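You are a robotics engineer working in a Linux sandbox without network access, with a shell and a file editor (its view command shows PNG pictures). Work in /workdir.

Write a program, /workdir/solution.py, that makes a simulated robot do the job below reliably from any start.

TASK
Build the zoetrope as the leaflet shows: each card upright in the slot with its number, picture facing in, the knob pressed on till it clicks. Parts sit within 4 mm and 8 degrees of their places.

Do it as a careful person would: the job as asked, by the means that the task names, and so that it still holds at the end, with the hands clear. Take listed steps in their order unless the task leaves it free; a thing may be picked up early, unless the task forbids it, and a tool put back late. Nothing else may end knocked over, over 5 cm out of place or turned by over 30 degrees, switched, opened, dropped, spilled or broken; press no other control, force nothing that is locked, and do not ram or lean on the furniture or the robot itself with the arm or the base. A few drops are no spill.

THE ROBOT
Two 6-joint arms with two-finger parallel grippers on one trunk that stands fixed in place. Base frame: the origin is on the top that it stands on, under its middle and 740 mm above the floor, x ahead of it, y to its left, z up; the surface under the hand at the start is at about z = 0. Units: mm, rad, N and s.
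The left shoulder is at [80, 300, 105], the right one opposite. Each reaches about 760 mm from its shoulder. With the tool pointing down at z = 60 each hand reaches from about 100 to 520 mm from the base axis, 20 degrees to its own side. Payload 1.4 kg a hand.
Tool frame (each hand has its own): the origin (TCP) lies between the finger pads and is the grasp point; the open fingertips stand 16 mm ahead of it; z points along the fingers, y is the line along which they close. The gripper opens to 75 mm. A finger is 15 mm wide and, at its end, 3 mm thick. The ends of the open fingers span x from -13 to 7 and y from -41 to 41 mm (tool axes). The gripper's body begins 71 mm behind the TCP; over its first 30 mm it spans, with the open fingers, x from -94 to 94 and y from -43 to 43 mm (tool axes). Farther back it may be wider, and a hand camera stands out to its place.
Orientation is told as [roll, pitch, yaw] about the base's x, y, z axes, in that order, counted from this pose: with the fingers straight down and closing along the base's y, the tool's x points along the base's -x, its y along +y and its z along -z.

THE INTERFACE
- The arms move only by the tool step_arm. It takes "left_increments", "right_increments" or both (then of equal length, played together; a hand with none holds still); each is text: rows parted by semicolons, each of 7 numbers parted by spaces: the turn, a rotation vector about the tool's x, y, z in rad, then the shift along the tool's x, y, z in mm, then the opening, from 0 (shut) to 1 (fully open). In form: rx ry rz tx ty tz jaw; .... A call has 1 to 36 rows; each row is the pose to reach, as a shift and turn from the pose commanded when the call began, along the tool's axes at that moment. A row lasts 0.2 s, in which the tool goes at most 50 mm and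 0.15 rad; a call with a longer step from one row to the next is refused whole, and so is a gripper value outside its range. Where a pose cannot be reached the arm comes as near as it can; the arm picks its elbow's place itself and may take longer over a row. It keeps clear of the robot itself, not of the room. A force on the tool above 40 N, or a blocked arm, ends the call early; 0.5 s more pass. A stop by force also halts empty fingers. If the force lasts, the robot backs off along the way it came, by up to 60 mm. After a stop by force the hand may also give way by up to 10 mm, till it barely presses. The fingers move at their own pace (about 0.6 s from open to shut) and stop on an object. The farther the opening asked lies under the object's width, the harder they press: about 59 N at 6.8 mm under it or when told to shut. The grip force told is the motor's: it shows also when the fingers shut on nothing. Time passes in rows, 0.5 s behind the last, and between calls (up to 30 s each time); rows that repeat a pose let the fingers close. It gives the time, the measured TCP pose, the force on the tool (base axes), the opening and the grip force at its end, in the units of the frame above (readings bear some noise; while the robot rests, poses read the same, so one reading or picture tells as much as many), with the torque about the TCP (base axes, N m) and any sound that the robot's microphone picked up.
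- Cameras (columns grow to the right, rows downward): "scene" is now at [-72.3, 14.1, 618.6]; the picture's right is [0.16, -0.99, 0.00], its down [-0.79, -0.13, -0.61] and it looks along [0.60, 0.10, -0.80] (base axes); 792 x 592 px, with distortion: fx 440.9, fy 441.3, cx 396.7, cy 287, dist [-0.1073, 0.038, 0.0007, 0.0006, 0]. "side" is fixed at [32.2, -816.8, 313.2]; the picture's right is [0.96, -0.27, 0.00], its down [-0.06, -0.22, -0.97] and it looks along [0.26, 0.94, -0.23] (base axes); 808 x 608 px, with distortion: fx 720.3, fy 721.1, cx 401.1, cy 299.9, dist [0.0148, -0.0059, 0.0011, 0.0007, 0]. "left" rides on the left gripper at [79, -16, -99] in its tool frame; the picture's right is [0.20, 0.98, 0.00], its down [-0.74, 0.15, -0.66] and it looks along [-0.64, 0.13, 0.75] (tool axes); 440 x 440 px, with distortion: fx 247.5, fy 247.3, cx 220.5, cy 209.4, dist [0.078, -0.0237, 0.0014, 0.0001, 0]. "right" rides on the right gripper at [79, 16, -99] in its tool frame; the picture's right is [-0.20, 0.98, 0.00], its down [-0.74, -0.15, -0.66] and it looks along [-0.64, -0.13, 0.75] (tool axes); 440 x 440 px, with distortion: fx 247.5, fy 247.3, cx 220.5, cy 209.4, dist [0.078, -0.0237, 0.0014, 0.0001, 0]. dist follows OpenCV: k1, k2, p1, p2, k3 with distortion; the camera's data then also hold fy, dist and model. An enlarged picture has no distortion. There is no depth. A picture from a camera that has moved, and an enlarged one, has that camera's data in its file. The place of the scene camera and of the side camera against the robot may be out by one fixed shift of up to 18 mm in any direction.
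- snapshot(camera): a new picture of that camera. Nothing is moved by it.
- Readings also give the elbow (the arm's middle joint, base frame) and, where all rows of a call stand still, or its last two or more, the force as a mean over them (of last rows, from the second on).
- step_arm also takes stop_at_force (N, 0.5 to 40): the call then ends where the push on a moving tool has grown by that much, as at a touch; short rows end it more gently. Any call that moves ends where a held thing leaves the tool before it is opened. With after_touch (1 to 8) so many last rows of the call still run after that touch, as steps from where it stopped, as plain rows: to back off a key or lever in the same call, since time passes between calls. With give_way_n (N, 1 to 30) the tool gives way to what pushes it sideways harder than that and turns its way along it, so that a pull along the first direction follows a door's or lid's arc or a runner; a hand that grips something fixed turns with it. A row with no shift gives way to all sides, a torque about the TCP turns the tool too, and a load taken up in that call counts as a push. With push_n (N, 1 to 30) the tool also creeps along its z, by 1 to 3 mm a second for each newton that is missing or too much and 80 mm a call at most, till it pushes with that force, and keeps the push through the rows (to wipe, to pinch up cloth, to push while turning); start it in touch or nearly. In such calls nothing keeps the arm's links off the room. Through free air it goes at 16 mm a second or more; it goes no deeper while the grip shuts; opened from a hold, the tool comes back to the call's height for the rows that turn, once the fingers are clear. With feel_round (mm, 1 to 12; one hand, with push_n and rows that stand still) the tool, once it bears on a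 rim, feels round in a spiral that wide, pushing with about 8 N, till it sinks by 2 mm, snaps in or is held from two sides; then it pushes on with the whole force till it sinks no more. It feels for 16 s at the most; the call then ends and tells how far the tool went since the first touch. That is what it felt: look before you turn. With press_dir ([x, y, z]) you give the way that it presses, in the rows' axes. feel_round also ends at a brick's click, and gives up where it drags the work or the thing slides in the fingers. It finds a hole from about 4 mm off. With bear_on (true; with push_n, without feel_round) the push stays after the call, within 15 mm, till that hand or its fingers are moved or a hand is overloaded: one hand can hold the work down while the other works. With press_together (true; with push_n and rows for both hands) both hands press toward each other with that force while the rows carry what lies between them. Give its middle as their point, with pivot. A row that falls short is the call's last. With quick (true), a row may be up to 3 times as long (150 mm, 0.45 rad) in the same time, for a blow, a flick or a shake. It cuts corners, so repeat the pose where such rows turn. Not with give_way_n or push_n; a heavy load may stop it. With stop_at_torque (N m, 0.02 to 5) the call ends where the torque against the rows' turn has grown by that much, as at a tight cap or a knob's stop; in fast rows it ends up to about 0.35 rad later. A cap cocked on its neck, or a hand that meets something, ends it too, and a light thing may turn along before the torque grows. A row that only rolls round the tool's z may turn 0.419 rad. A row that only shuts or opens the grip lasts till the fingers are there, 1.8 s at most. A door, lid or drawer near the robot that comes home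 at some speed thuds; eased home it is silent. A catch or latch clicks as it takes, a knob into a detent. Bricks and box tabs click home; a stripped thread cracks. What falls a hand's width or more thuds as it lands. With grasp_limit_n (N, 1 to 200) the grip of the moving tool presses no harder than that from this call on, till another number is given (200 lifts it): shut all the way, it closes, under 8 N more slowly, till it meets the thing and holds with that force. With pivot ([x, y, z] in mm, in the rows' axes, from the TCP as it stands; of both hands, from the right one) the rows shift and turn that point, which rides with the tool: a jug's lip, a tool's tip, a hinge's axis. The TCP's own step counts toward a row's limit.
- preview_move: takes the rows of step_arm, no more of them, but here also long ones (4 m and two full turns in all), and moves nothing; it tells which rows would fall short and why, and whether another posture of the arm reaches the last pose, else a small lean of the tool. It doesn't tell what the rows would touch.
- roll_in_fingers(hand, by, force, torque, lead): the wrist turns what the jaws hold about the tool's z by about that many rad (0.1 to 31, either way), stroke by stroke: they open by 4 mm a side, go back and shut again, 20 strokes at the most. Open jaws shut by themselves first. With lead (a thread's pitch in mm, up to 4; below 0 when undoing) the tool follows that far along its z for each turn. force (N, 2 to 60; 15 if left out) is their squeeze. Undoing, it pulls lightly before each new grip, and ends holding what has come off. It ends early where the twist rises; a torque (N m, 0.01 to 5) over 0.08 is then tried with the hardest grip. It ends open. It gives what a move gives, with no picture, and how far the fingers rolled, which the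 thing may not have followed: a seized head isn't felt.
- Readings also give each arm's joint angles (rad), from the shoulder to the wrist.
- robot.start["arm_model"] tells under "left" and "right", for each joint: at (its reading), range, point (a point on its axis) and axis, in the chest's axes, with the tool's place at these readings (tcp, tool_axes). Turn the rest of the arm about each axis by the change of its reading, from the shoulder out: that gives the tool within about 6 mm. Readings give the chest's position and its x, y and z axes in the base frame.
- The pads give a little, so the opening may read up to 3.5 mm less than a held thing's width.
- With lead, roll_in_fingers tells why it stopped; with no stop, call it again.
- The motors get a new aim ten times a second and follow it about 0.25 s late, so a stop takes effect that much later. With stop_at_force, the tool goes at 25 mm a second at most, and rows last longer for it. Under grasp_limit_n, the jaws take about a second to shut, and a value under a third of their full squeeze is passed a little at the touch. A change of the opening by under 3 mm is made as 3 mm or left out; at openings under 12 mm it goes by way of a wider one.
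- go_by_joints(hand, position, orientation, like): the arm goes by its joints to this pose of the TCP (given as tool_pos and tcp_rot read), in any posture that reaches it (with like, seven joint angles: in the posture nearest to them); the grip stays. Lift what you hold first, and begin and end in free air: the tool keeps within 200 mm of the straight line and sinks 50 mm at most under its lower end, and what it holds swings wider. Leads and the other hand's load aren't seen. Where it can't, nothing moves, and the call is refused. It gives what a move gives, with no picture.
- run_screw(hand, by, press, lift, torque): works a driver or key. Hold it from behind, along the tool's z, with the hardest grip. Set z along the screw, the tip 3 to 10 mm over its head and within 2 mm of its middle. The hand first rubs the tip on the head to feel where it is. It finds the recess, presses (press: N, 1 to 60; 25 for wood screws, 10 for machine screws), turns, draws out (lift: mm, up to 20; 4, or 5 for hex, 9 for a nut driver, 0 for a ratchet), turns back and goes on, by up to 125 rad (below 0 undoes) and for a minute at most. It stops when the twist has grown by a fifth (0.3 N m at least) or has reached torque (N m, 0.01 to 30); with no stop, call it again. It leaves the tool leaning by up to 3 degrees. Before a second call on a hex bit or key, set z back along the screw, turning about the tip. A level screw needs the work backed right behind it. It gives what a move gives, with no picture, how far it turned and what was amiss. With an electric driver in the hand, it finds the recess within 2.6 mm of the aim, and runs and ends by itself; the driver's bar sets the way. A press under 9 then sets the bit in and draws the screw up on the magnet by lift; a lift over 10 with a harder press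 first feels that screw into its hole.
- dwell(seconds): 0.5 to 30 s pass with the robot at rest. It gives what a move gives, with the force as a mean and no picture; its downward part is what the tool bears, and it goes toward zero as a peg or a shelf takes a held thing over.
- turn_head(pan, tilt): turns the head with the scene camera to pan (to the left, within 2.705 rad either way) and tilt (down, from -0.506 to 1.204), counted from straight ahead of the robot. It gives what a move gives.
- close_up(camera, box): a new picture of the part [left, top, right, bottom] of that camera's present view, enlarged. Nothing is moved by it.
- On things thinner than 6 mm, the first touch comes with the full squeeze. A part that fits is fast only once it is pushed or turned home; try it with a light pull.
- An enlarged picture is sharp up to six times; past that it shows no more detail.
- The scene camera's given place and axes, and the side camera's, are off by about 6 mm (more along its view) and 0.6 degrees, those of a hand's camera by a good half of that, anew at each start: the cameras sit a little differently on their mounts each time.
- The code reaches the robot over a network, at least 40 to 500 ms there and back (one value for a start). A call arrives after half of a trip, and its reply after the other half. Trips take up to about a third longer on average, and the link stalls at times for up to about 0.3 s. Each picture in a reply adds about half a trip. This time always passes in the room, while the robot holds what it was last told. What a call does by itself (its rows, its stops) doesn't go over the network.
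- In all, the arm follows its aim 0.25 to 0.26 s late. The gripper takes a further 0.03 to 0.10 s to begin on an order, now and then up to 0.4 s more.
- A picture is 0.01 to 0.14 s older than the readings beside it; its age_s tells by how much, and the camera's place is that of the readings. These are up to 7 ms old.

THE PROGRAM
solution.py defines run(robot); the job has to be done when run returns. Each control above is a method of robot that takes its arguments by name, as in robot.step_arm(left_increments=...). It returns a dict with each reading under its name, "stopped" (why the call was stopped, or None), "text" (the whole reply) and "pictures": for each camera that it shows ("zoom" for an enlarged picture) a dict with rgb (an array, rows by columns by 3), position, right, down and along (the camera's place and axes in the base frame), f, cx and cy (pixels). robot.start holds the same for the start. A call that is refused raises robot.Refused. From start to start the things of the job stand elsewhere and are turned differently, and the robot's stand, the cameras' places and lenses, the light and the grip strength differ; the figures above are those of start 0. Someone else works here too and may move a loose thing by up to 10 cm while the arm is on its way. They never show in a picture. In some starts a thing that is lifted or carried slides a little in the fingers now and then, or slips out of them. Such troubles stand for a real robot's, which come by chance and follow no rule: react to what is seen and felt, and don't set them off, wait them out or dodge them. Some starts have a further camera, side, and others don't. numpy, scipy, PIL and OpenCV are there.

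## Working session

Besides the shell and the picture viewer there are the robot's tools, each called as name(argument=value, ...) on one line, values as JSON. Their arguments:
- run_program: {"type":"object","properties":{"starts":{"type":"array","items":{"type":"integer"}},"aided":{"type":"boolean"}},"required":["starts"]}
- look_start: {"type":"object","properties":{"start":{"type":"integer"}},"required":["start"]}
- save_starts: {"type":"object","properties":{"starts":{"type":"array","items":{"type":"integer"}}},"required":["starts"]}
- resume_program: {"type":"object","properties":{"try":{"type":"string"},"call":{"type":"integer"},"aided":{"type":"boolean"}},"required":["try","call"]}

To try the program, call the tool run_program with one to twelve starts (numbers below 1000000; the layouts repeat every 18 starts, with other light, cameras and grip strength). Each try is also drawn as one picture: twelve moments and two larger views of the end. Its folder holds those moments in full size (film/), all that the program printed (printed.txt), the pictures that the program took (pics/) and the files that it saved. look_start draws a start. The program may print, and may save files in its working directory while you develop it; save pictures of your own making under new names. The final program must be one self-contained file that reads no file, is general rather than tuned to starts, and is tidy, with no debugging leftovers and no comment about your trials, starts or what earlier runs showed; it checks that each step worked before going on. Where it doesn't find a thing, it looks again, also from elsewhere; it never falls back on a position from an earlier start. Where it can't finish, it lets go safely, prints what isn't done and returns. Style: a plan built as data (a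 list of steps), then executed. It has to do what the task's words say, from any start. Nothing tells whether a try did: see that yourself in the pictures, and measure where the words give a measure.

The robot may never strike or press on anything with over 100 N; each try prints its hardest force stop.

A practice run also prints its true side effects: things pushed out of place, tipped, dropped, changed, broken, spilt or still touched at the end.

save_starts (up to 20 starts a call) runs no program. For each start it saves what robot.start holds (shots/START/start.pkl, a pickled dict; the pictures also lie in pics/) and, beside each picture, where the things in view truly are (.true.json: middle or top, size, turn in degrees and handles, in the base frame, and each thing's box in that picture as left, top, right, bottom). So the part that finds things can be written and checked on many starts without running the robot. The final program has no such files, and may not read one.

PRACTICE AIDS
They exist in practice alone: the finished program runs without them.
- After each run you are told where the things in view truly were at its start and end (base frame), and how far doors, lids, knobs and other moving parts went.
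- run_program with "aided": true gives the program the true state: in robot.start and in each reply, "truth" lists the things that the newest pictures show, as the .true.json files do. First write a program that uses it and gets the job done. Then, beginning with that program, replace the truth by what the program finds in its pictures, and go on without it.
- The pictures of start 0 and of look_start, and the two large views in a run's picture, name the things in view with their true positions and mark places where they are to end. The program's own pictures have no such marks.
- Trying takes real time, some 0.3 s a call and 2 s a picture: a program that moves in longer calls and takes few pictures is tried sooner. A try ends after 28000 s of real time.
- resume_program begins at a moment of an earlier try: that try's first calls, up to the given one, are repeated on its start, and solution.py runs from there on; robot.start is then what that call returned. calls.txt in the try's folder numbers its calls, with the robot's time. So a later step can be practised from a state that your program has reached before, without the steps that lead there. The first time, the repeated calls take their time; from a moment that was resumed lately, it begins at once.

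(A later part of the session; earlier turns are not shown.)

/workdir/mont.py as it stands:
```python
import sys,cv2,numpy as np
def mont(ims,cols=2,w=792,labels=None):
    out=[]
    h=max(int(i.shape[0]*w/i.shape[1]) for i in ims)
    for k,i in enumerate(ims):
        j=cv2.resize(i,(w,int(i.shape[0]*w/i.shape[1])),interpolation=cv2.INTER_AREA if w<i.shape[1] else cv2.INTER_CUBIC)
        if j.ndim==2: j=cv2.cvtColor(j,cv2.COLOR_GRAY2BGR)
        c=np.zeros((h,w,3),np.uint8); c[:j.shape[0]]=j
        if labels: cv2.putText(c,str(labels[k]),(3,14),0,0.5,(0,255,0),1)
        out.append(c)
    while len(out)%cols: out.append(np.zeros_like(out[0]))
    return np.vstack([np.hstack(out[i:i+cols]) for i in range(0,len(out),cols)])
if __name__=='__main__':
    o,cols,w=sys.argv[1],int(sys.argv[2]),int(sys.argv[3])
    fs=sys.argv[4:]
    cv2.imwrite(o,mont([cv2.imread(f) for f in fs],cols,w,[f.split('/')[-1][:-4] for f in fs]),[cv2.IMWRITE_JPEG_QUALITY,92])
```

run_program(starts=[108000,108001,108002,108003,108006,108007,108010,108011,108013,108014,108016,108017])

```text
start 108000: the program ran to its end; ended at 750 s after 603 calls; force stops 0; side effects: none; picture: runs/067_start108000/film.png
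truly, at the start (base frame, mm): bearing collar middle [144.0, 96.0, 6.0], turned -127.0 degrees; slotted disc middle [237.0, 359.0, 27.0], turned 148.0 degrees; spacer sleeve middle [509.0, 364.0, 26.0], turned 141.0 degrees; picture card middle [260.0, -105.0, 41.0], turned -90.0 degrees; picture card middle [260.0, -177.0, 41.0], turned -90.0 degrees; picture card middle [260.0, -249.0, 41.0], turned -90.0 degrees; picture card middle [260.0, -321.0, 41.0], turned -90.0 degrees; picture card middle [355.0, -105.0, 41.0], turned -90.0 degrees; picture card middle [355.0, -177.0, 41.0], turned -90.0 degrees; picture card middle [355.0, -249.0, 41.0], turned -90.0 degrees; picture card middle [355.0, -321.0, 41.0], turned -90.0 degrees; picture card middle [450.0, -105.0, 41.0], turned -90.0 degrees; picture card middle [450.0, -177.0, 41.0], turned -90.0 degrees; picture card middle [450.0, -249.0, 41.0], turned -90.0 degrees; picture card middle [450.0, -321.0, 41.0], turned -90.0 degrees; top ring middle [435.0, 220.0, 22.0], turned -90.0 degrees
truly, at the end (base frame, mm): bearing collar middle [360.0, 30.0, 42.0], turned -171.0 degrees; slotted disc middle [360.0, 30.0, 65.0], turned 138.0 degrees; spacer sleeve middle [360.0, 30.0, 98.0], turned 176.0 degrees; picture card middle [405.0, 81.0, 83.0], turned -41.0 degrees; picture card middle [297.0, 10.0, 83.0], turned 108.0 degrees; picture card middle [409.0, -14.0, 83.0], turned -132.0 degrees; picture card middle [309.0, 76.0, 83.0], turned 48.0 degrees; picture card middle [346.0, -36.0, 83.0], turned 168.0 degrees; picture card middle [338.0, 95.0, 83.0], turned 18.0 degrees; picture card middle [426.0, 17.0, 83.0], turned -102.0 degrees; picture card middle [314.0, -20.0, 83.0], turned 138.0 degrees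; picture card middle [381.0, -34.0, 83.0], turned -162.0 degrees; picture card middle [293.0, 44.0, 83.0], turned 78.0 degrees; picture card middle [424.0, 52.0, 83.0], turned -72.0 degrees; picture card middle [374.0, 97.0, 83.0], turned -11.0 degrees; top ring middle [360.0, 30.0, 120.0], turned -102.0 degrees

start 108001: the program ran to its end; ended at 1049 s after 723 calls; force stops 0; side effects: none; picture: runs/067_start108001/film.png
truly, at the start (base frame, mm): bearing collar middle [242.0, 44.0, 16.0], turned 61.0 degrees; slotted disc middle [312.0, 370.0, 27.0], turned -18.0 degrees; spacer sleeve middle [464.0, 371.0, 26.0], turned 66.0 degrees; picture card middle [260.0, -155.0, 41.0], turned -90.0 degrees; picture card middle [260.0, -227.0, 41.0], turned -90.0 degrees; picture card middle [260.0, -299.0, 41.0], turned -90.0 degrees; picture card middle [260.0, -371.0, 41.0], turned -90.0 degrees; picture card middle [355.0, -155.0, 41.0], turned -90.0 degrees; picture card middle [355.0, -227.0, 41.0], turned -90.0 degrees; picture card middle [355.0, -299.0, 41.0], turned -90.0 degrees; picture card middle [355.0, -371.0, 41.0], turned -90.0 degrees; picture card middle [450.0, -155.0, 41.0], turned -90.0 degrees; picture card middle [450.0, -227.0, 41.0], turned -90.0 degrees; picture card middle [450.0, -299.0, 41.0], turned -90.0 degrees; picture card middle [450.0, -371.0, 41.0], turned -90.0 degrees; top ring middle [435.0, 170.0, 22.0], turned -90.0 degrees
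truly, at the end (base frame, mm): bearing collar middle [360.0, -19.0, 42.0], turned 51.0 degrees; slotted disc middle [360.0, -19.0, 65.0], turned 116.0 degrees; spacer sleeve middle [360.0, -19.0, 98.0], turned -134.0 degrees; picture card middle [421.0, 11.0, 83.0], turned -64.0 degrees; picture card middle [292.0, -15.0, 83.0], turned 86.0 degrees; picture card middle [390.0, -80.0, 83.0], turned -153.0 degrees; picture card middle [330.0, 41.0, 83.0], turned 26.0 degrees; picture card middle [322.0, -76.0, 83.0], turned 146.0 degrees; picture card middle [364.0, 48.0, 83.0], turned -4.0 degrees; picture card middle [415.0, -56.0, 83.0], turned -124.0 degrees; picture card middle [299.0, -50.0, 83.0], turned 116.0 degrees; picture card middle [356.0, -87.0, 83.0], turned 177.0 degrees; picture card middle [304.0, 18.0, 83.0], turned 56.0 degrees; picture card middle [428.0, -24.0, 83.0], turned -94.0 degrees; picture card middle [397.0, 37.0, 83.0], turned -34.0 degrees; top ring middle [360.0, -20.0, 120.0], turned -124.0 degrees

start 108002: the program ran to its end; ended at 855 s after 641 calls; force stops 0; side effects: none; picture: runs/067_start108002/film.png
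truly, at the start (base frame, mm): bearing collar middle [109.0, 139.0, 6.0], turned 141.0 degrees; slotted disc middle [289.0, 490.0, 26.0], turned 124.0 degrees; spacer sleeve middle [457.0, 456.0, 26.0], turned -105.0 degrees; picture card middle [260.0, -55.0, 41.0], turned -90.0 degrees; picture card middle [260.0, -127.0, 41.0], turned -90.0 degrees; picture card middle [260.0, -199.0, 41.0], turned -90.0 degrees; picture card middle [260.0, -271.0, 41.0], turned -90.0 degrees; picture card middle [355.0, -55.0, 41.0], turned -90.0 degrees; picture card middle [355.0, -127.0, 41.0], turned -90.0 degrees; picture card middle [355.0, -199.0, 41.0], turned -90.0 degrees; picture card middle [355.0, -271.0, 41.0], turned -90.0 degrees; picture card middle [450.0, -55.0, 41.0], turned -90.0 degrees; picture card middle [450.0, -127.0, 41.0], turned -90.0 degrees; picture card middle [450.0, -199.0, 41.0], turned -90.0 degrees; picture card middle [450.0, -271.0, 41.0], turned -90.0 degrees; top ring middle [435.0, 270.0, 22.0], turned -90.0 degrees
truly, at the end (base frame, mm): bearing collar middle [360.0, 80.0, 42.0], turned 97.0 degrees; slotted disc middle [360.0, 81.0, 65.0], turned -127.0 degrees; spacer sleeve middle [360.0, 81.0, 98.0], turned 8.0 degrees; picture card middle [306.0, 122.0, 83.0], turned 53.0 degrees; picture card middle [386.0, 18.0, 83.0], turned -157.0 degrees; picture card middle [401.0, 135.0, 83.0], turned -37.0 degrees; picture card middle [319.0, 26.0, 83.0], turned 143.0 degrees; picture card middle [427.0, 72.0, 83.0], turned -97.0 degrees; picture card middle [297.0, 54.0, 83.0], turned 113.0 degrees; picture card middle [369.0, 148.0, 83.0], turned -7.0 degrees; picture card middle [414.0, 39.0, 83.0], turned -127.0 degrees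; picture card middle [423.0, 106.0, 83.0], turned -67.0 degrees; picture card middle [351.0, 13.0, 83.0], turned 173.0 degrees; picture card middle [334.0, 143.0, 83.0], turned 23.0 degrees; picture card middle [292.0, 89.0, 83.0], turned 83.0 degrees; top ring middle [360.0, 80.0, 120.0], turned -127.0 degrees

start 108003: the program ran to its end; ended at 935 s after 718 calls; force stops 0; side effects: none; picture: runs/067_start108003/film.png
truly, at the start (base frame, mm): bearing collar middle [238.0, 218.0, 16.0], turned 71.0 degrees; slotted disc middle [223.0, 360.0, 27.0], turned 25.0 degrees; spacer sleeve middle [413.0, 368.0, 26.0], turned -174.0 degrees; picture card middle [260.0, -105.0, 41.0], turned -90.0 degrees; picture card middle [260.0, -177.0, 41.0], turned -90.0 degrees; picture card middle [260.0, -249.0, 41.0], turned -90.0 degrees; picture card middle [260.0, -321.0, 41.0], turned -90.0 degrees; picture card middle [355.0, -105.0, 41.0], turned -90.0 degrees; picture card middle [355.0, -177.0, 41.0], turned -90.0 degrees; picture card middle [355.0, -249.0, 41.0], turned -90.0 degrees; picture card middle [355.0, -321.0, 41.0], turned -90.0 degrees; picture card middle [450.0, -105.0, 41.0], turned -90.0 degrees; picture card middle [450.0, -177.0, 41.0], turned -90.0 degrees; picture card middle [450.0, -249.0, 41.0], turned -90.0 degrees; picture card middle [450.0, -321.0, 41.0], turned -90.0 degrees; top ring middle [435.0, 220.0, 22.0], turned -90.0 degrees
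truly, at the end (base frame, mm): bearing collar middle [361.0, 30.0, 42.0], turned 1.0 degrees; slotted disc middle [360.0, 30.0, 65.0], turned -163.0 degrees; spacer sleeve middle [360.0, 30.0, 98.0], turned 41.0 degrees; picture card middle [341.0, 95.0, 83.0], turned 17.0 degrees; picture card middle [345.0, -36.0, 83.0], turned 167.0 degrees; picture card middle [425.0, 50.0, 83.0], turned -73.0 degrees; picture card middle [295.0, 10.0, 83.0], turned 107.0 degrees; picture card middle [410.0, -17.0, 83.0], turned -133.0 degrees; picture card middle [294.0, 45.0, 83.0], turned 77.0 degrees; picture card middle [407.0, 80.0, 83.0], turned -43.0 degrees; picture card middle [380.0, -35.0, 83.0], turned -163.0 degrees; picture card middle [427.0, 15.0, 83.0], turned -103.0 degrees; picture card middle [314.0, -20.0, 83.0], turned 137.0 degrees; picture card middle [376.0, 96.0, 83.0], turned -13.0 degrees; picture card middle [311.0, 77.0, 83.0], turned 47.0 degrees; top ring middle [360.0, 30.0, 120.0], turned -163.0 degrees
stand card 10 in its slot: the card 10 doesn't go into its slot

start 108006: the program ran to its end; ended at 978 s after 623 calls; force stops 0; side effects: none; picture: runs/067_start108006/film.png
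truly, at the start (base frame, mm): bearing collar middle [110.0, -97.0, 6.0], turned -166.0 degrees; slotted disc middle [217.0, 152.0, 27.0], turned 130.0 degrees; spacer sleeve middle [432.0, 189.0, 26.0], turned 111.0 degrees; picture card middle [260.0, -305.0, 41.0], turned -90.0 degrees; picture card middle [260.0, -377.0, 41.0], turned -90.0 degrees; picture card middle [260.0, -449.0, 41.0], turned -90.0 degrees; picture card middle [260.0, -521.0, 41.0], turned -90.0 degrees; picture card middle [355.0, -305.0, 41.0], turned -90.0 degrees; picture card middle [355.0, -377.0, 41.0], turned -90.0 degrees; picture card middle [355.0, -449.0, 41.0], turned -90.0 degrees; picture card middle [355.0, -521.0, 41.0], turned -90.0 degrees; picture card middle [450.0, -305.0, 41.0], turned -90.0 degrees; picture card middle [450.0, -377.0, 41.0], turned -90.0 degrees; picture card middle [450.0, -449.0, 41.0], turned -90.0 degrees; picture card middle [450.0, -521.0, 41.0], turned -90.0 degrees; top ring middle [435.0, 20.0, 22.0], turned -90.0 degrees
truly, at the end (base frame, mm): bearing collar middle [360.0, -170.0, 42.0], turned 167.0 degrees; slotted disc middle [360.0, -170.0, 65.0], turned 106.0 degrees; spacer sleeve middle [360.0, -171.0, 98.0], turned 109.0 degrees; picture card middle [425.0, -151.0, 83.0], turned -74.0 degrees; picture card middle [294.0, -154.0, 83.0], turned 76.0 degrees; picture card middle [379.0, -235.0, 83.0], turned -164.0 degrees; picture card middle [341.0, -105.0, 83.0], turned 16.0 degrees; picture card middle [313.0, -220.0, 83.0], turned 136.0 degrees; picture card middle [376.0, -104.0, 83.0], turned -14.0 degrees; picture card middle [409.0, -217.0, 83.0], turned -134.0 degrees; picture card middle [295.0, -189.0, 83.0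], turned 106.0 degrees; picture card middle [344.0, -236.0, 83.0], turned 166.0 degrees; picture card middle [311.0, -123.0, 83.0], turned 46.0 degrees; picture card middle [426.0, -186.0, 83.0], turned -104.0 degrees; picture card middle [407.0, -121.0, 83.0], turned -44.0 degrees; top ring middle [361.0, -170.0, 120.0], turned -134.0 degrees
press the knob on till it clicks: the right arm has no clear way

start 108007: the program ran to its end; ended at 870 s after 597 calls; force stops 0; side effects: none; picture: runs/067_start108007/film.png
truly, at the start (base frame, mm): bearing collar middle [225.0, 287.0, 16.0], turned 0.0 degrees; slotted disc middle [266.0, 476.0, 27.0], turned 38.0 degrees; spacer sleeve middle [439.0, 379.0, 26.0], turned 90.0 degrees; picture card middle [260.0, -55.0, 41.0], turned -90.0 degrees; picture card middle [260.0, -127.0, 41.0], turned -90.0 degrees; picture card middle [260.0, -199.0, 41.0], turned -90.0 degrees; picture card middle [260.0, -271.0, 41.0], turned -90.0 degrees; picture card middle [355.0, -55.0, 41.0], turned -90.0 degrees; picture card middle [355.0, -127.0, 41.0], turned -90.0 degrees; picture card middle [355.0, -199.0, 41.0], turned -90.0 degrees; picture card middle [355.0, -271.0, 41.0], turned -90.0 degrees; picture card middle [450.0, -55.0, 41.0], turned -90.0 degrees; picture card middle [450.0, -127.0, 41.0], turned -90.0 degrees; picture card middle [450.0, -199.0, 41.0], turned -90.0 degrees; picture card middle [450.0, -271.0, 41.0], turned -90.0 degrees; top ring middle [435.0, 270.0, 22.0], turned -90.0 degrees
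truly, at the end (base frame, mm): bearing collar middle [360.0, 80.0, 42.0], turned -29.0 degrees; slotted disc middle [360.0, 80.0, 65.0], turned 141.0 degrees; spacer sleeve middle [360.0, 80.0, 98.0], turned -129.0 degrees; picture card middle [403.0, 133.0, 83.0], turned -39.0 degrees; picture card middle [296.0, 57.0, 83.0], turned 111.0 degrees; picture card middle [413.0, 37.0, 83.0], turned -129.0 degrees; picture card middle [307.0, 123.0, 83.0], turned 51.0 degrees; picture card middle [349.0, 13.0, 83.0], turned 171.0 degrees; picture card middle [336.0, 144.0, 83.0], turned 21.0 degrees; picture card middle [427.0, 70.0, 83.0], turned -100.0 degrees; picture card middle [317.0, 28.0, 83.0], turned 141.0 degrees; picture card middle [384.0, 17.0, 83.0], turned -159.0 degrees; picture card middle [293.0, 92.0, 83.0], turned 81.0 degrees; picture card middle [424.0, 104.0, 83.0], turned -69.0 degrees; picture card middle [371.0, 147.0, 83.0], turned -9.0 degrees; top ring middle [360.0, 80.0, 120.0], turned -99.0 degrees

start 108010: the program ran to its end; ended at 991 s after 704 calls; force stops 0; side effects: none; picture: runs/067_start108010/film.png
truly, at the start (base frame, mm): bearing collar middle [139.0, 412.0, 6.0], turned 115.0 degrees; slotted disc middle [216.0, 593.0, 27.0], turned -53.0 degrees; spacer sleeve middle [493.0, 554.0, 26.0], turned -36.0 degrees; picture card middle [260.0, 95.0, 41.0], turned -90.0 degrees; picture card middle [260.0, 23.0, 41.0], turned -90.0 degrees; picture card middle [260.0, -49.0, 41.0], turned -90.0 degrees; picture card middle [260.0, -121.0, 41.0], turned -90.0 degrees; picture card middle [355.0, 95.0, 41.0], turned -90.0 degrees; picture card middle [355.0, 23.0, 41.0], turned -90.0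 degrees; picture card middle [355.0, -49.0, 41.0], turned -90.0 degrees; picture card middle [355.0, -121.0, 41.0], turned -90.0 degrees; picture card middle [450.0, 95.0, 41.0], turned -90.0 degrees; picture card middle [450.0, 23.0, 41.0], turned -90.0 degrees; picture card middle [450.0, -49.0, 41.0], turned -90.0 degrees; picture card middle [450.0, -121.0, 41.0], turned -90.0 degrees; top ring middle [435.0, 420.0, 22.0], turned -90.0 degrees
truly, at the end (base frame, mm): bearing collar middle [360.0, 230.0, 42.0], turned -97.0 degrees; slotted disc middle [360.0, 230.0, 65.0], turned -152.0 degrees; spacer sleeve middle [360.0, 230.0, 98.0], turned -95.0 degrees; picture card middle [328.0, 290.0, 83.0], turned 28.0 degrees; picture card middle [357.0, 162.0, 83.0], turned 178.0 degrees; picture card middle [420.0, 262.0, 83.0], turned -62.0 degrees; picture card middle [300.0, 199.0, 83.0], turned 118.0 degrees; picture card middle [418.0, 194.0, 83.0], turned -122.0 degrees; picture card middle [292.0, 233.0, 83.0], turned 88.0 degrees; picture card middle [396.0, 288.0, 83.0], turned -32.0 degrees; picture card middle [392.0, 170.0, 83.0], turned -152.0 degrees; picture card middle [428.0, 228.0, 83.0], turned -92.0 degrees; picture card middle [324.0, 173.0, 83.0], turned 148.0 degrees; picture card middle [362.0, 298.0, 83.0], turned -2.0 degrees; picture card middle [302.0, 266.0, 83.0], turned 59.0 degrees; top ring middle [360.0, 230.0, 120.0], turned -152.0 degrees
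stand card 12 in its slot: the card 12 is not where it was

start 108011: the program ran to its end; ended at 937 s after 665 calls; force stops 0; side effects: none; picture: runs/067_start108011/film.png
truly, at the start (base frame, mm): bearing collar middle [216.0, 221.0, 16.0], turned 16.0 degrees; slotted disc middle [261.0, 432.0, 27.0], turned -144.0 degrees; spacer sleeve middle [550.0, 387.0, 9.0], turned 96.0 degrees; picture card middle [260.0, -105.0, 41.0], turned -90.0 degrees; picture card middle [260.0, -177.0, 41.0], turned -90.0 degrees; picture card middle [260.0, -249.0, 41.0], turned -90.0 degrees; picture card middle [260.0, -321.0, 41.0], turned -90.0 degrees; picture card middle [355.0, -105.0, 41.0], turned -90.0 degrees; picture card middle [355.0, -177.0, 41.0], turned -90.0 degrees; picture card middle [355.0, -249.0, 41.0], turned -90.0 degrees; picture card middle [355.0, -321.0, 41.0], turned -90.0 degrees; picture card middle [450.0, -105.0, 41.0], turned -90.0 degrees; picture card middle [450.0, -177.0, 41.0], turned -90.0 degrees; picture card middle [450.0, -249.0, 41.0], turned -90.0 degrees; picture card middle [450.0, -321.0, 41.0], turned -90.0 degrees; top ring middle [435.0, 220.0, 22.0], turned -90.0 degrees
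truly, at the end (base frame, mm): bearing collar middle [360.0, 30.0, 42.0], turned 3.0 degrees; slotted disc middle [360.0, 30.0, 65.0], turned 129.0 degrees; spacer sleeve middle [360.0, 30.0, 98.0], turned 82.0 degrees; picture card middle [413.0, 73.0, 83.0], turned -52.0 degrees; picture card middle [293.0, 20.0, 83.0], turned 99.0 degrees; picture card middle [403.0, -23.0, 83.0], turned -141.0 degrees; picture card middle [317.0, 83.0, 83.0], turned 39.0 degrees; picture card middle [335.0, -33.0, 83.0], turned 159.0 degrees; picture card middle [350.0, 97.0, 83.0], turned 9.0 degrees; picture card middle [423.0, 6.0, 83.0], turned -111.0 degrees; picture card middle [307.0, -12.0, 83.0], turned 129.0 degrees; picture card middle [370.0, -37.0, 83.0], turned -171.0 degrees; picture card middle [297.0, 55.0, 83.0], turned 69.0 degrees; picture card middle [427.0, 40.0, 83.0], turned -81.0 degrees; picture card middle [385.0, 94.0, 83.0], turned -21.0 degrees; top ring middle [360.0, 30.0, 120.0], turned -112.0 degrees

start 108013: the program ran to its end; ended at 983 s after 675 calls; force stops 0; side effects: none; picture: runs/067_start108013/film.png
truly, at the start (base frame, mm): bearing collar middle [35.0, 153.0, 6.0], turned -59.0 degrees; slotted disc middle [231.0, 365.0, 27.0], turned 63.0 degrees; spacer sleeve middle [403.0, 302.0, 26.0], turned 20.0 degrees; picture card middle [210.0, -155.0, 41.0], turned -90.0 degrees; picture card middle [210.0, -227.0, 41.0], turned -90.0 degrees; picture card middle [210.0, -299.0, 41.0], turned -90.0 degrees; picture card middle [210.0, -371.0, 41.0], turned -90.0 degrees; picture card middle [305.0, -155.0, 41.0], turned -90.0 degrees; picture card middle [305.0, -227.0, 41.0], turned -90.0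 degrees; picture card middle [305.0, -299.0, 41.0], turned -90.0 degrees; picture card middle [305.0, -371.0, 41.0], turned -90.0 degrees; picture card middle [400.0, -155.0, 41.0], turned -90.0 degrees; picture card middle [400.0, -227.0, 41.0], turned -90.0 degrees; picture card middle [400.0, -299.0, 41.0], turned -90.0 degrees; picture card middle [400.0, -371.0, 41.0], turned -90.0 degrees; top ring middle [385.0, 170.0, 22.0], turned -90.0 degrees
truly, at the end (base frame, mm): bearing collar middle [310.0, -19.0, 42.0], turned 160.0 degrees; slotted disc middle [310.0, -19.0, 65.0], turned 128.0 degrees; spacer sleeve middle [310.0, -19.0, 98.0], turned 117.0 degrees; picture card middle [364.0, 22.0, 83.0], turned -52.0 degrees; picture card middle [242.0, -28.0, 83.0], turned 98.0 degrees; picture card middle [351.0, -72.0, 83.0], turned -142.0 degrees; picture card middle [268.0, 34.0, 83.0], turned 38.0 degrees; picture card middle [284.0, -82.0, 83.0], turned 158.0 degrees; picture card middle [301.0, 48.0, 83.0], turned 8.0 degrees; picture card middle [373.0, -45.0, 83.0], turned -112.0 degrees; picture card middle [258.0, -60.0, 83.0], turned 128.0 degrees; picture card middle [319.0, -86.0, 83.0], turned -172.0 degrees; picture card middle [247.0, 7.0, 83.0], turned 68.0 degrees; picture card middle [378.0, -10.0, 83.0], turned -82.0 degrees; picture card middle [336.0, 44.0, 83.0], turned -22.0 degrees; top ring middle [310.0, -20.0, 120.0], turned -112.0 degrees

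start 108014: the program ran to its end; ended at 1091 s after 675 calls; force stops 0; side effects: none; picture: runs/067_start108014/film.png
truly, at the start (base frame, mm): bearing collar middle [239.0, 237.0, 16.0], turned -25.0 degrees; slotted disc middle [278.0, 433.0, 27.0], turned 117.0 degrees; spacer sleeve middle [546.0, 359.0, 9.0], turned -86.0 degrees; picture card middle [260.0, -105.0, 41.0], turned -90.0 degrees; picture card middle [260.0, -177.0, 41.0], turned -90.0 degrees; picture card middle [260.0, -249.0, 41.0], turned -90.0 degrees; picture card middle [260.0, -321.0, 41.0], turned -90.0 degrees; picture card middle [355.0, -105.0, 41.0], turned -90.0 degrees; picture card middle [355.0, -177.0, 41.0], turned -90.0 degrees; picture card middle [355.0, -249.0, 41.0], turned -90.0 degrees; picture card middle [355.0, -321.0, 41.0], turned -90.0 degrees; picture card middle [450.0, -105.0, 41.0], turned -90.0 degrees; picture card middle [450.0, -177.0, 41.0], turned -90.0 degrees; picture card middle [450.0, -249.0, 41.0], turned -90.0 degrees; picture card middle [450.0, -321.0, 41.0], turned -90.0 degrees; top ring middle [385.0, 210.0, 22.0], turned 78.0 degrees
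truly, at the end (base frame, mm): bearing collar middle [360.0, 31.0, 42.0], turned -55.0 degrees; slotted disc middle [360.0, 30.0, 65.0], turned 47.0 degrees; spacer sleeve middle [360.0, 30.0, 98.0], turned -156.0 degrees; picture card middle [411.0, -16.0, 83.0], turned -133.0 degrees; picture card middle [341.0, 93.0, 83.0], turned 17.0 degrees; picture card middle [314.0, -20.0, 83.0], turned 137.0 degrees; picture card middle [407.0, 80.0, 83.0], turned -43.0 degrees; picture card middle [294.0, 46.0, 83.0], turned 77.0 degrees; picture card middle [425.0, 51.0, 83.0], turned -73.0 degrees; picture card middle [346.0, -36.0, 83.0], turned 167.0 degrees; picture card middle [310.0, 77.0, 83.0], turned 47.0 degrees; picture card middle [296.0, 10.0, 83.0], turned 107.0 degrees; picture card middle [375.0, 97.0, 83.0], turned -13.0 degrees; picture card middle [381.0, -34.0, 83.0], turned -163.0 degrees; picture card middle [427.0, 16.0, 83.0], turned -103.0 degrees; top ring middle [360.0, 31.0, 120.0], turned 47.0 degrees
stand card 12 in its slot: the card 2 is not where it was

start 108016: the program ran to its end; ended at 682 s after 600 calls; force stops 0; side effects: none; picture: runs/067_start108016/film.png
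truly, at the start (base frame, mm): bearing collar middle [120.0, 112.0, 6.0], turned -113.0 degrees; slotted disc middle [298.0, 408.0, 27.0], turned -172.0 degrees; spacer sleeve middle [489.0, 369.0, 26.0], turned -54.0 degrees; picture card middle [260.0, -105.0, 41.0], turned -90.0 degrees; picture card middle [260.0, -177.0, 41.0], turned -90.0 degrees; picture card middle [260.0, -249.0, 41.0], turned -90.0 degrees; picture card middle [260.0, -321.0, 41.0], turned -90.0 degrees; picture card middle [355.0, -105.0, 41.0], turned -90.0 degrees; picture card middle [355.0, -177.0, 41.0], turned -90.0 degrees; picture card middle [355.0, -249.0, 41.0], turned -90.0 degrees; picture card middle [355.0, -321.0, 41.0], turned -90.0 degrees; picture card middle [450.0, -105.0, 41.0], turned -90.0 degrees; picture card middle [450.0, -177.0, 41.0], turned -90.0 degrees; picture card middle [450.0, -249.0, 41.0], turned -90.0 degrees; picture card middle [450.0, -321.0, 41.0], turned -90.0 degrees; top ring middle [435.0, 220.0, 22.0], turned -90.0 degrees
truly, at the end (base frame, mm): bearing collar middle [361.0, 30.0, 42.0], turned -156.0 degrees; slotted disc middle [360.0, 30.0, 65.0], turned 132.0 degrees; spacer sleeve middle [360.0, 30.0, 98.0], turned -80.0 degrees; picture card middle [411.0, 75.0, 83.0], turned -48.0 degrees; picture card middle [293.0, 16.0, 83.0], turned 102.0 degrees; picture card middle [405.0, -21.0, 83.0], turned -137.0 degrees; picture card middle [316.0, 79.0, 83.0], turned 42.0 degrees; picture card middle [339.0, -35.0, 83.0], turned 162.0 degrees; picture card middle [346.0, 97.0, 83.0], turned 12.0 degrees; picture card middle [425.0, 9.0, 83.0], turned -109.0 degrees; picture card middle [311.0, -14.0, 83.0], turned 132.0 degrees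; picture card middle [374.0, -36.0, 83.0], turned -168.0 degrees; picture card middle [297.0, 50.0, 83.0], turned 72.0 degrees; picture card middle [426.0, 44.0, 83.0], turned -78.0 degrees; picture card middle [381.0, 95.0, 83.0], turned -18.0 degrees; top ring middle [361.0, 30.0, 120.0], turned -108.0 degrees
put the ring over the cards: the ring is not where it was

start 108017: the program ran to its end; ended at 785 s after 660 calls; force stops 0; side effects: none; picture: runs/067_start108017/film.png
truly, at the start (base frame, mm): bearing collar middle [203.0, 70.0, 16.0], turned 95.0 degrees; slotted disc middle [348.0, 341.0, 26.0], turned -15.0 degrees; spacer sleeve middle [503.0, 236.0, 26.0], turned -41.0 degrees; picture card middle [260.0, -205.0, 41.0], turned -90.0 degrees; picture card middle [260.0, -277.0, 41.0], turned -90.0 degrees; picture card middle [260.0, -349.0, 41.0], turned -90.0 degrees; picture card middle [260.0, -421.0, 41.0], turned -90.0 degrees; picture card middle [355.0, -205.0, 41.0], turned -90.0 degrees; picture card middle [355.0, -277.0, 41.0], turned -90.0 degrees; picture card middle [355.0, -349.0, 41.0], turned -90.0 degrees; picture card middle [355.0, -421.0, 41.0], turned -90.0 degrees; picture card middle [450.0, -205.0, 41.0], turned -90.0 degrees; picture card middle [450.0, -277.0, 41.0], turned -90.0 degrees; picture card middle [450.0, -349.0, 41.0], turned -90.0 degrees; picture card middle [450.0, -421.0, 41.0], turned -90.0 degrees; top ring middle [363.0, 111.0, 22.0], turned 85.0 degrees
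truly, at the end (base frame, mm): bearing collar middle [360.0, -70.0, 42.0], turned 50.0 degrees; slotted disc middle [360.0, -70.0, 65.0], turned 116.0 degrees; spacer sleeve middle [360.0, -70.0, 98.0], turned 141.0 degrees; picture card middle [421.0, -40.0, 83.0], turned -64.0 degrees; picture card middle [292.0, -65.0, 83.0], turned 86.0 degrees; picture card middle [390.0, -131.0, 83.0], turned -154.0 degrees; picture card middle [331.0, -8.0, 83.0], turned 26.0 degrees; picture card middle [322.0, -126.0, 83.0], turned 146.0 degrees; picture card middle [365.0, -2.0, 83.0], turned -4.0 degrees; picture card middle [417.0, -108.0, 83.0], turned -124.0 degrees; picture card middle [299.0, -100.0, 83.0], turned 116.0 degrees; picture card middle [355.0, -138.0, 83.0], turned 176.0 degrees; picture card middle [304.0, -32.0, 83.0], turned 56.0 degrees; picture card middle [428.0, -75.0, 83.0], turned -94.0 degrees; picture card middle [398.0, -14.0, 83.0], turned -34.0 degrees; top ring middle [360.0, -70.0, 120.0], turned 116.0 degrees
```

```bash
cd /workdir && cat endpics.py | head -30; python3 endpics.py 067; for r in runs/067_*; do echo "$r: $(cat $r/printed.txt | tr '\n' '|')"; done; grep -il "snap\|click" runs/067_*/calls.txt | wc -l
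```

```text
import sys,glob,json,cv2,numpy as np,os
from mont import mont
shift={1:(0,-50),2:(0,50),7:(0,50),6:(0,-200),10:(0,200),13:(-50,-50),17:(0,-100)}
ims=[];labs=[]
for d in sorted(glob.glob('runs/%s_*'%sys.argv[1])):
    s=int(d.split('start')[1]); dx,dy=shift.get(s%18,(0,0)); P=np.array([360+dx,30+dy,148.])
    fs=sorted(glob.glob(d+'/pics/*.json'),key=lambda f:int(os.path.basename(f).split('_')[0]))[-6:]
    best=None
    for f in fs:
        j=json.load(open(f)); j=j.get('camera',j) if isinstance(j.get('camera'),dict) else j
        v=P-np.array(j['position']); z=v@j['along']; u=j['cx']+j['f']*(v@j['right'])/z; w=j['cy']+j['f']*(v@j['down'])/z
        im=cv2.imread(f[:-4]+'png'); sc=j['f']/z
        if not(20*sc<u<im.shape[1]-20*sc and 20*sc<w<im.shape[0]-20*sc): continue
        worth=sc*(1-abs(v[2])/np.linalg.norm(v))
        if best is None or worth>best[0]: best=(worth,im,u,w,sc,os.path.basename(f))
    _,im,u,w,sc,n=best; r=int(34*sc)
    ims.append(cv2.getRectSubPix(im,(2*r,2*r),(float(u),float(w)))); labs.append('%d %s'%(s,n[:4]))
cv2.imwrite('v/m.png',mont(ims,4,320,labs))
runs/067_start108000: 
runs/067_start108001: 
runs/067_start108002: 
runs/067_start108003: stand card 10 in its slot: the card 10 doesn't go into its slot|
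runs/067_start108006: press the knob on till it clicks: the right arm has no clear way|
runs/067_start108007: 
runs/067_start108010: stand card 12 in its slot: the card 12 is not where it was|
runs/067_start108011: 
runs/067_start108013: 
runs/067_start108014: stand card 12 in its slot: the card 2 is not where it was|
runs/067_start108016: put the ring over the cards: the ring is not where it was|
runs/067_start108017: 
12
```

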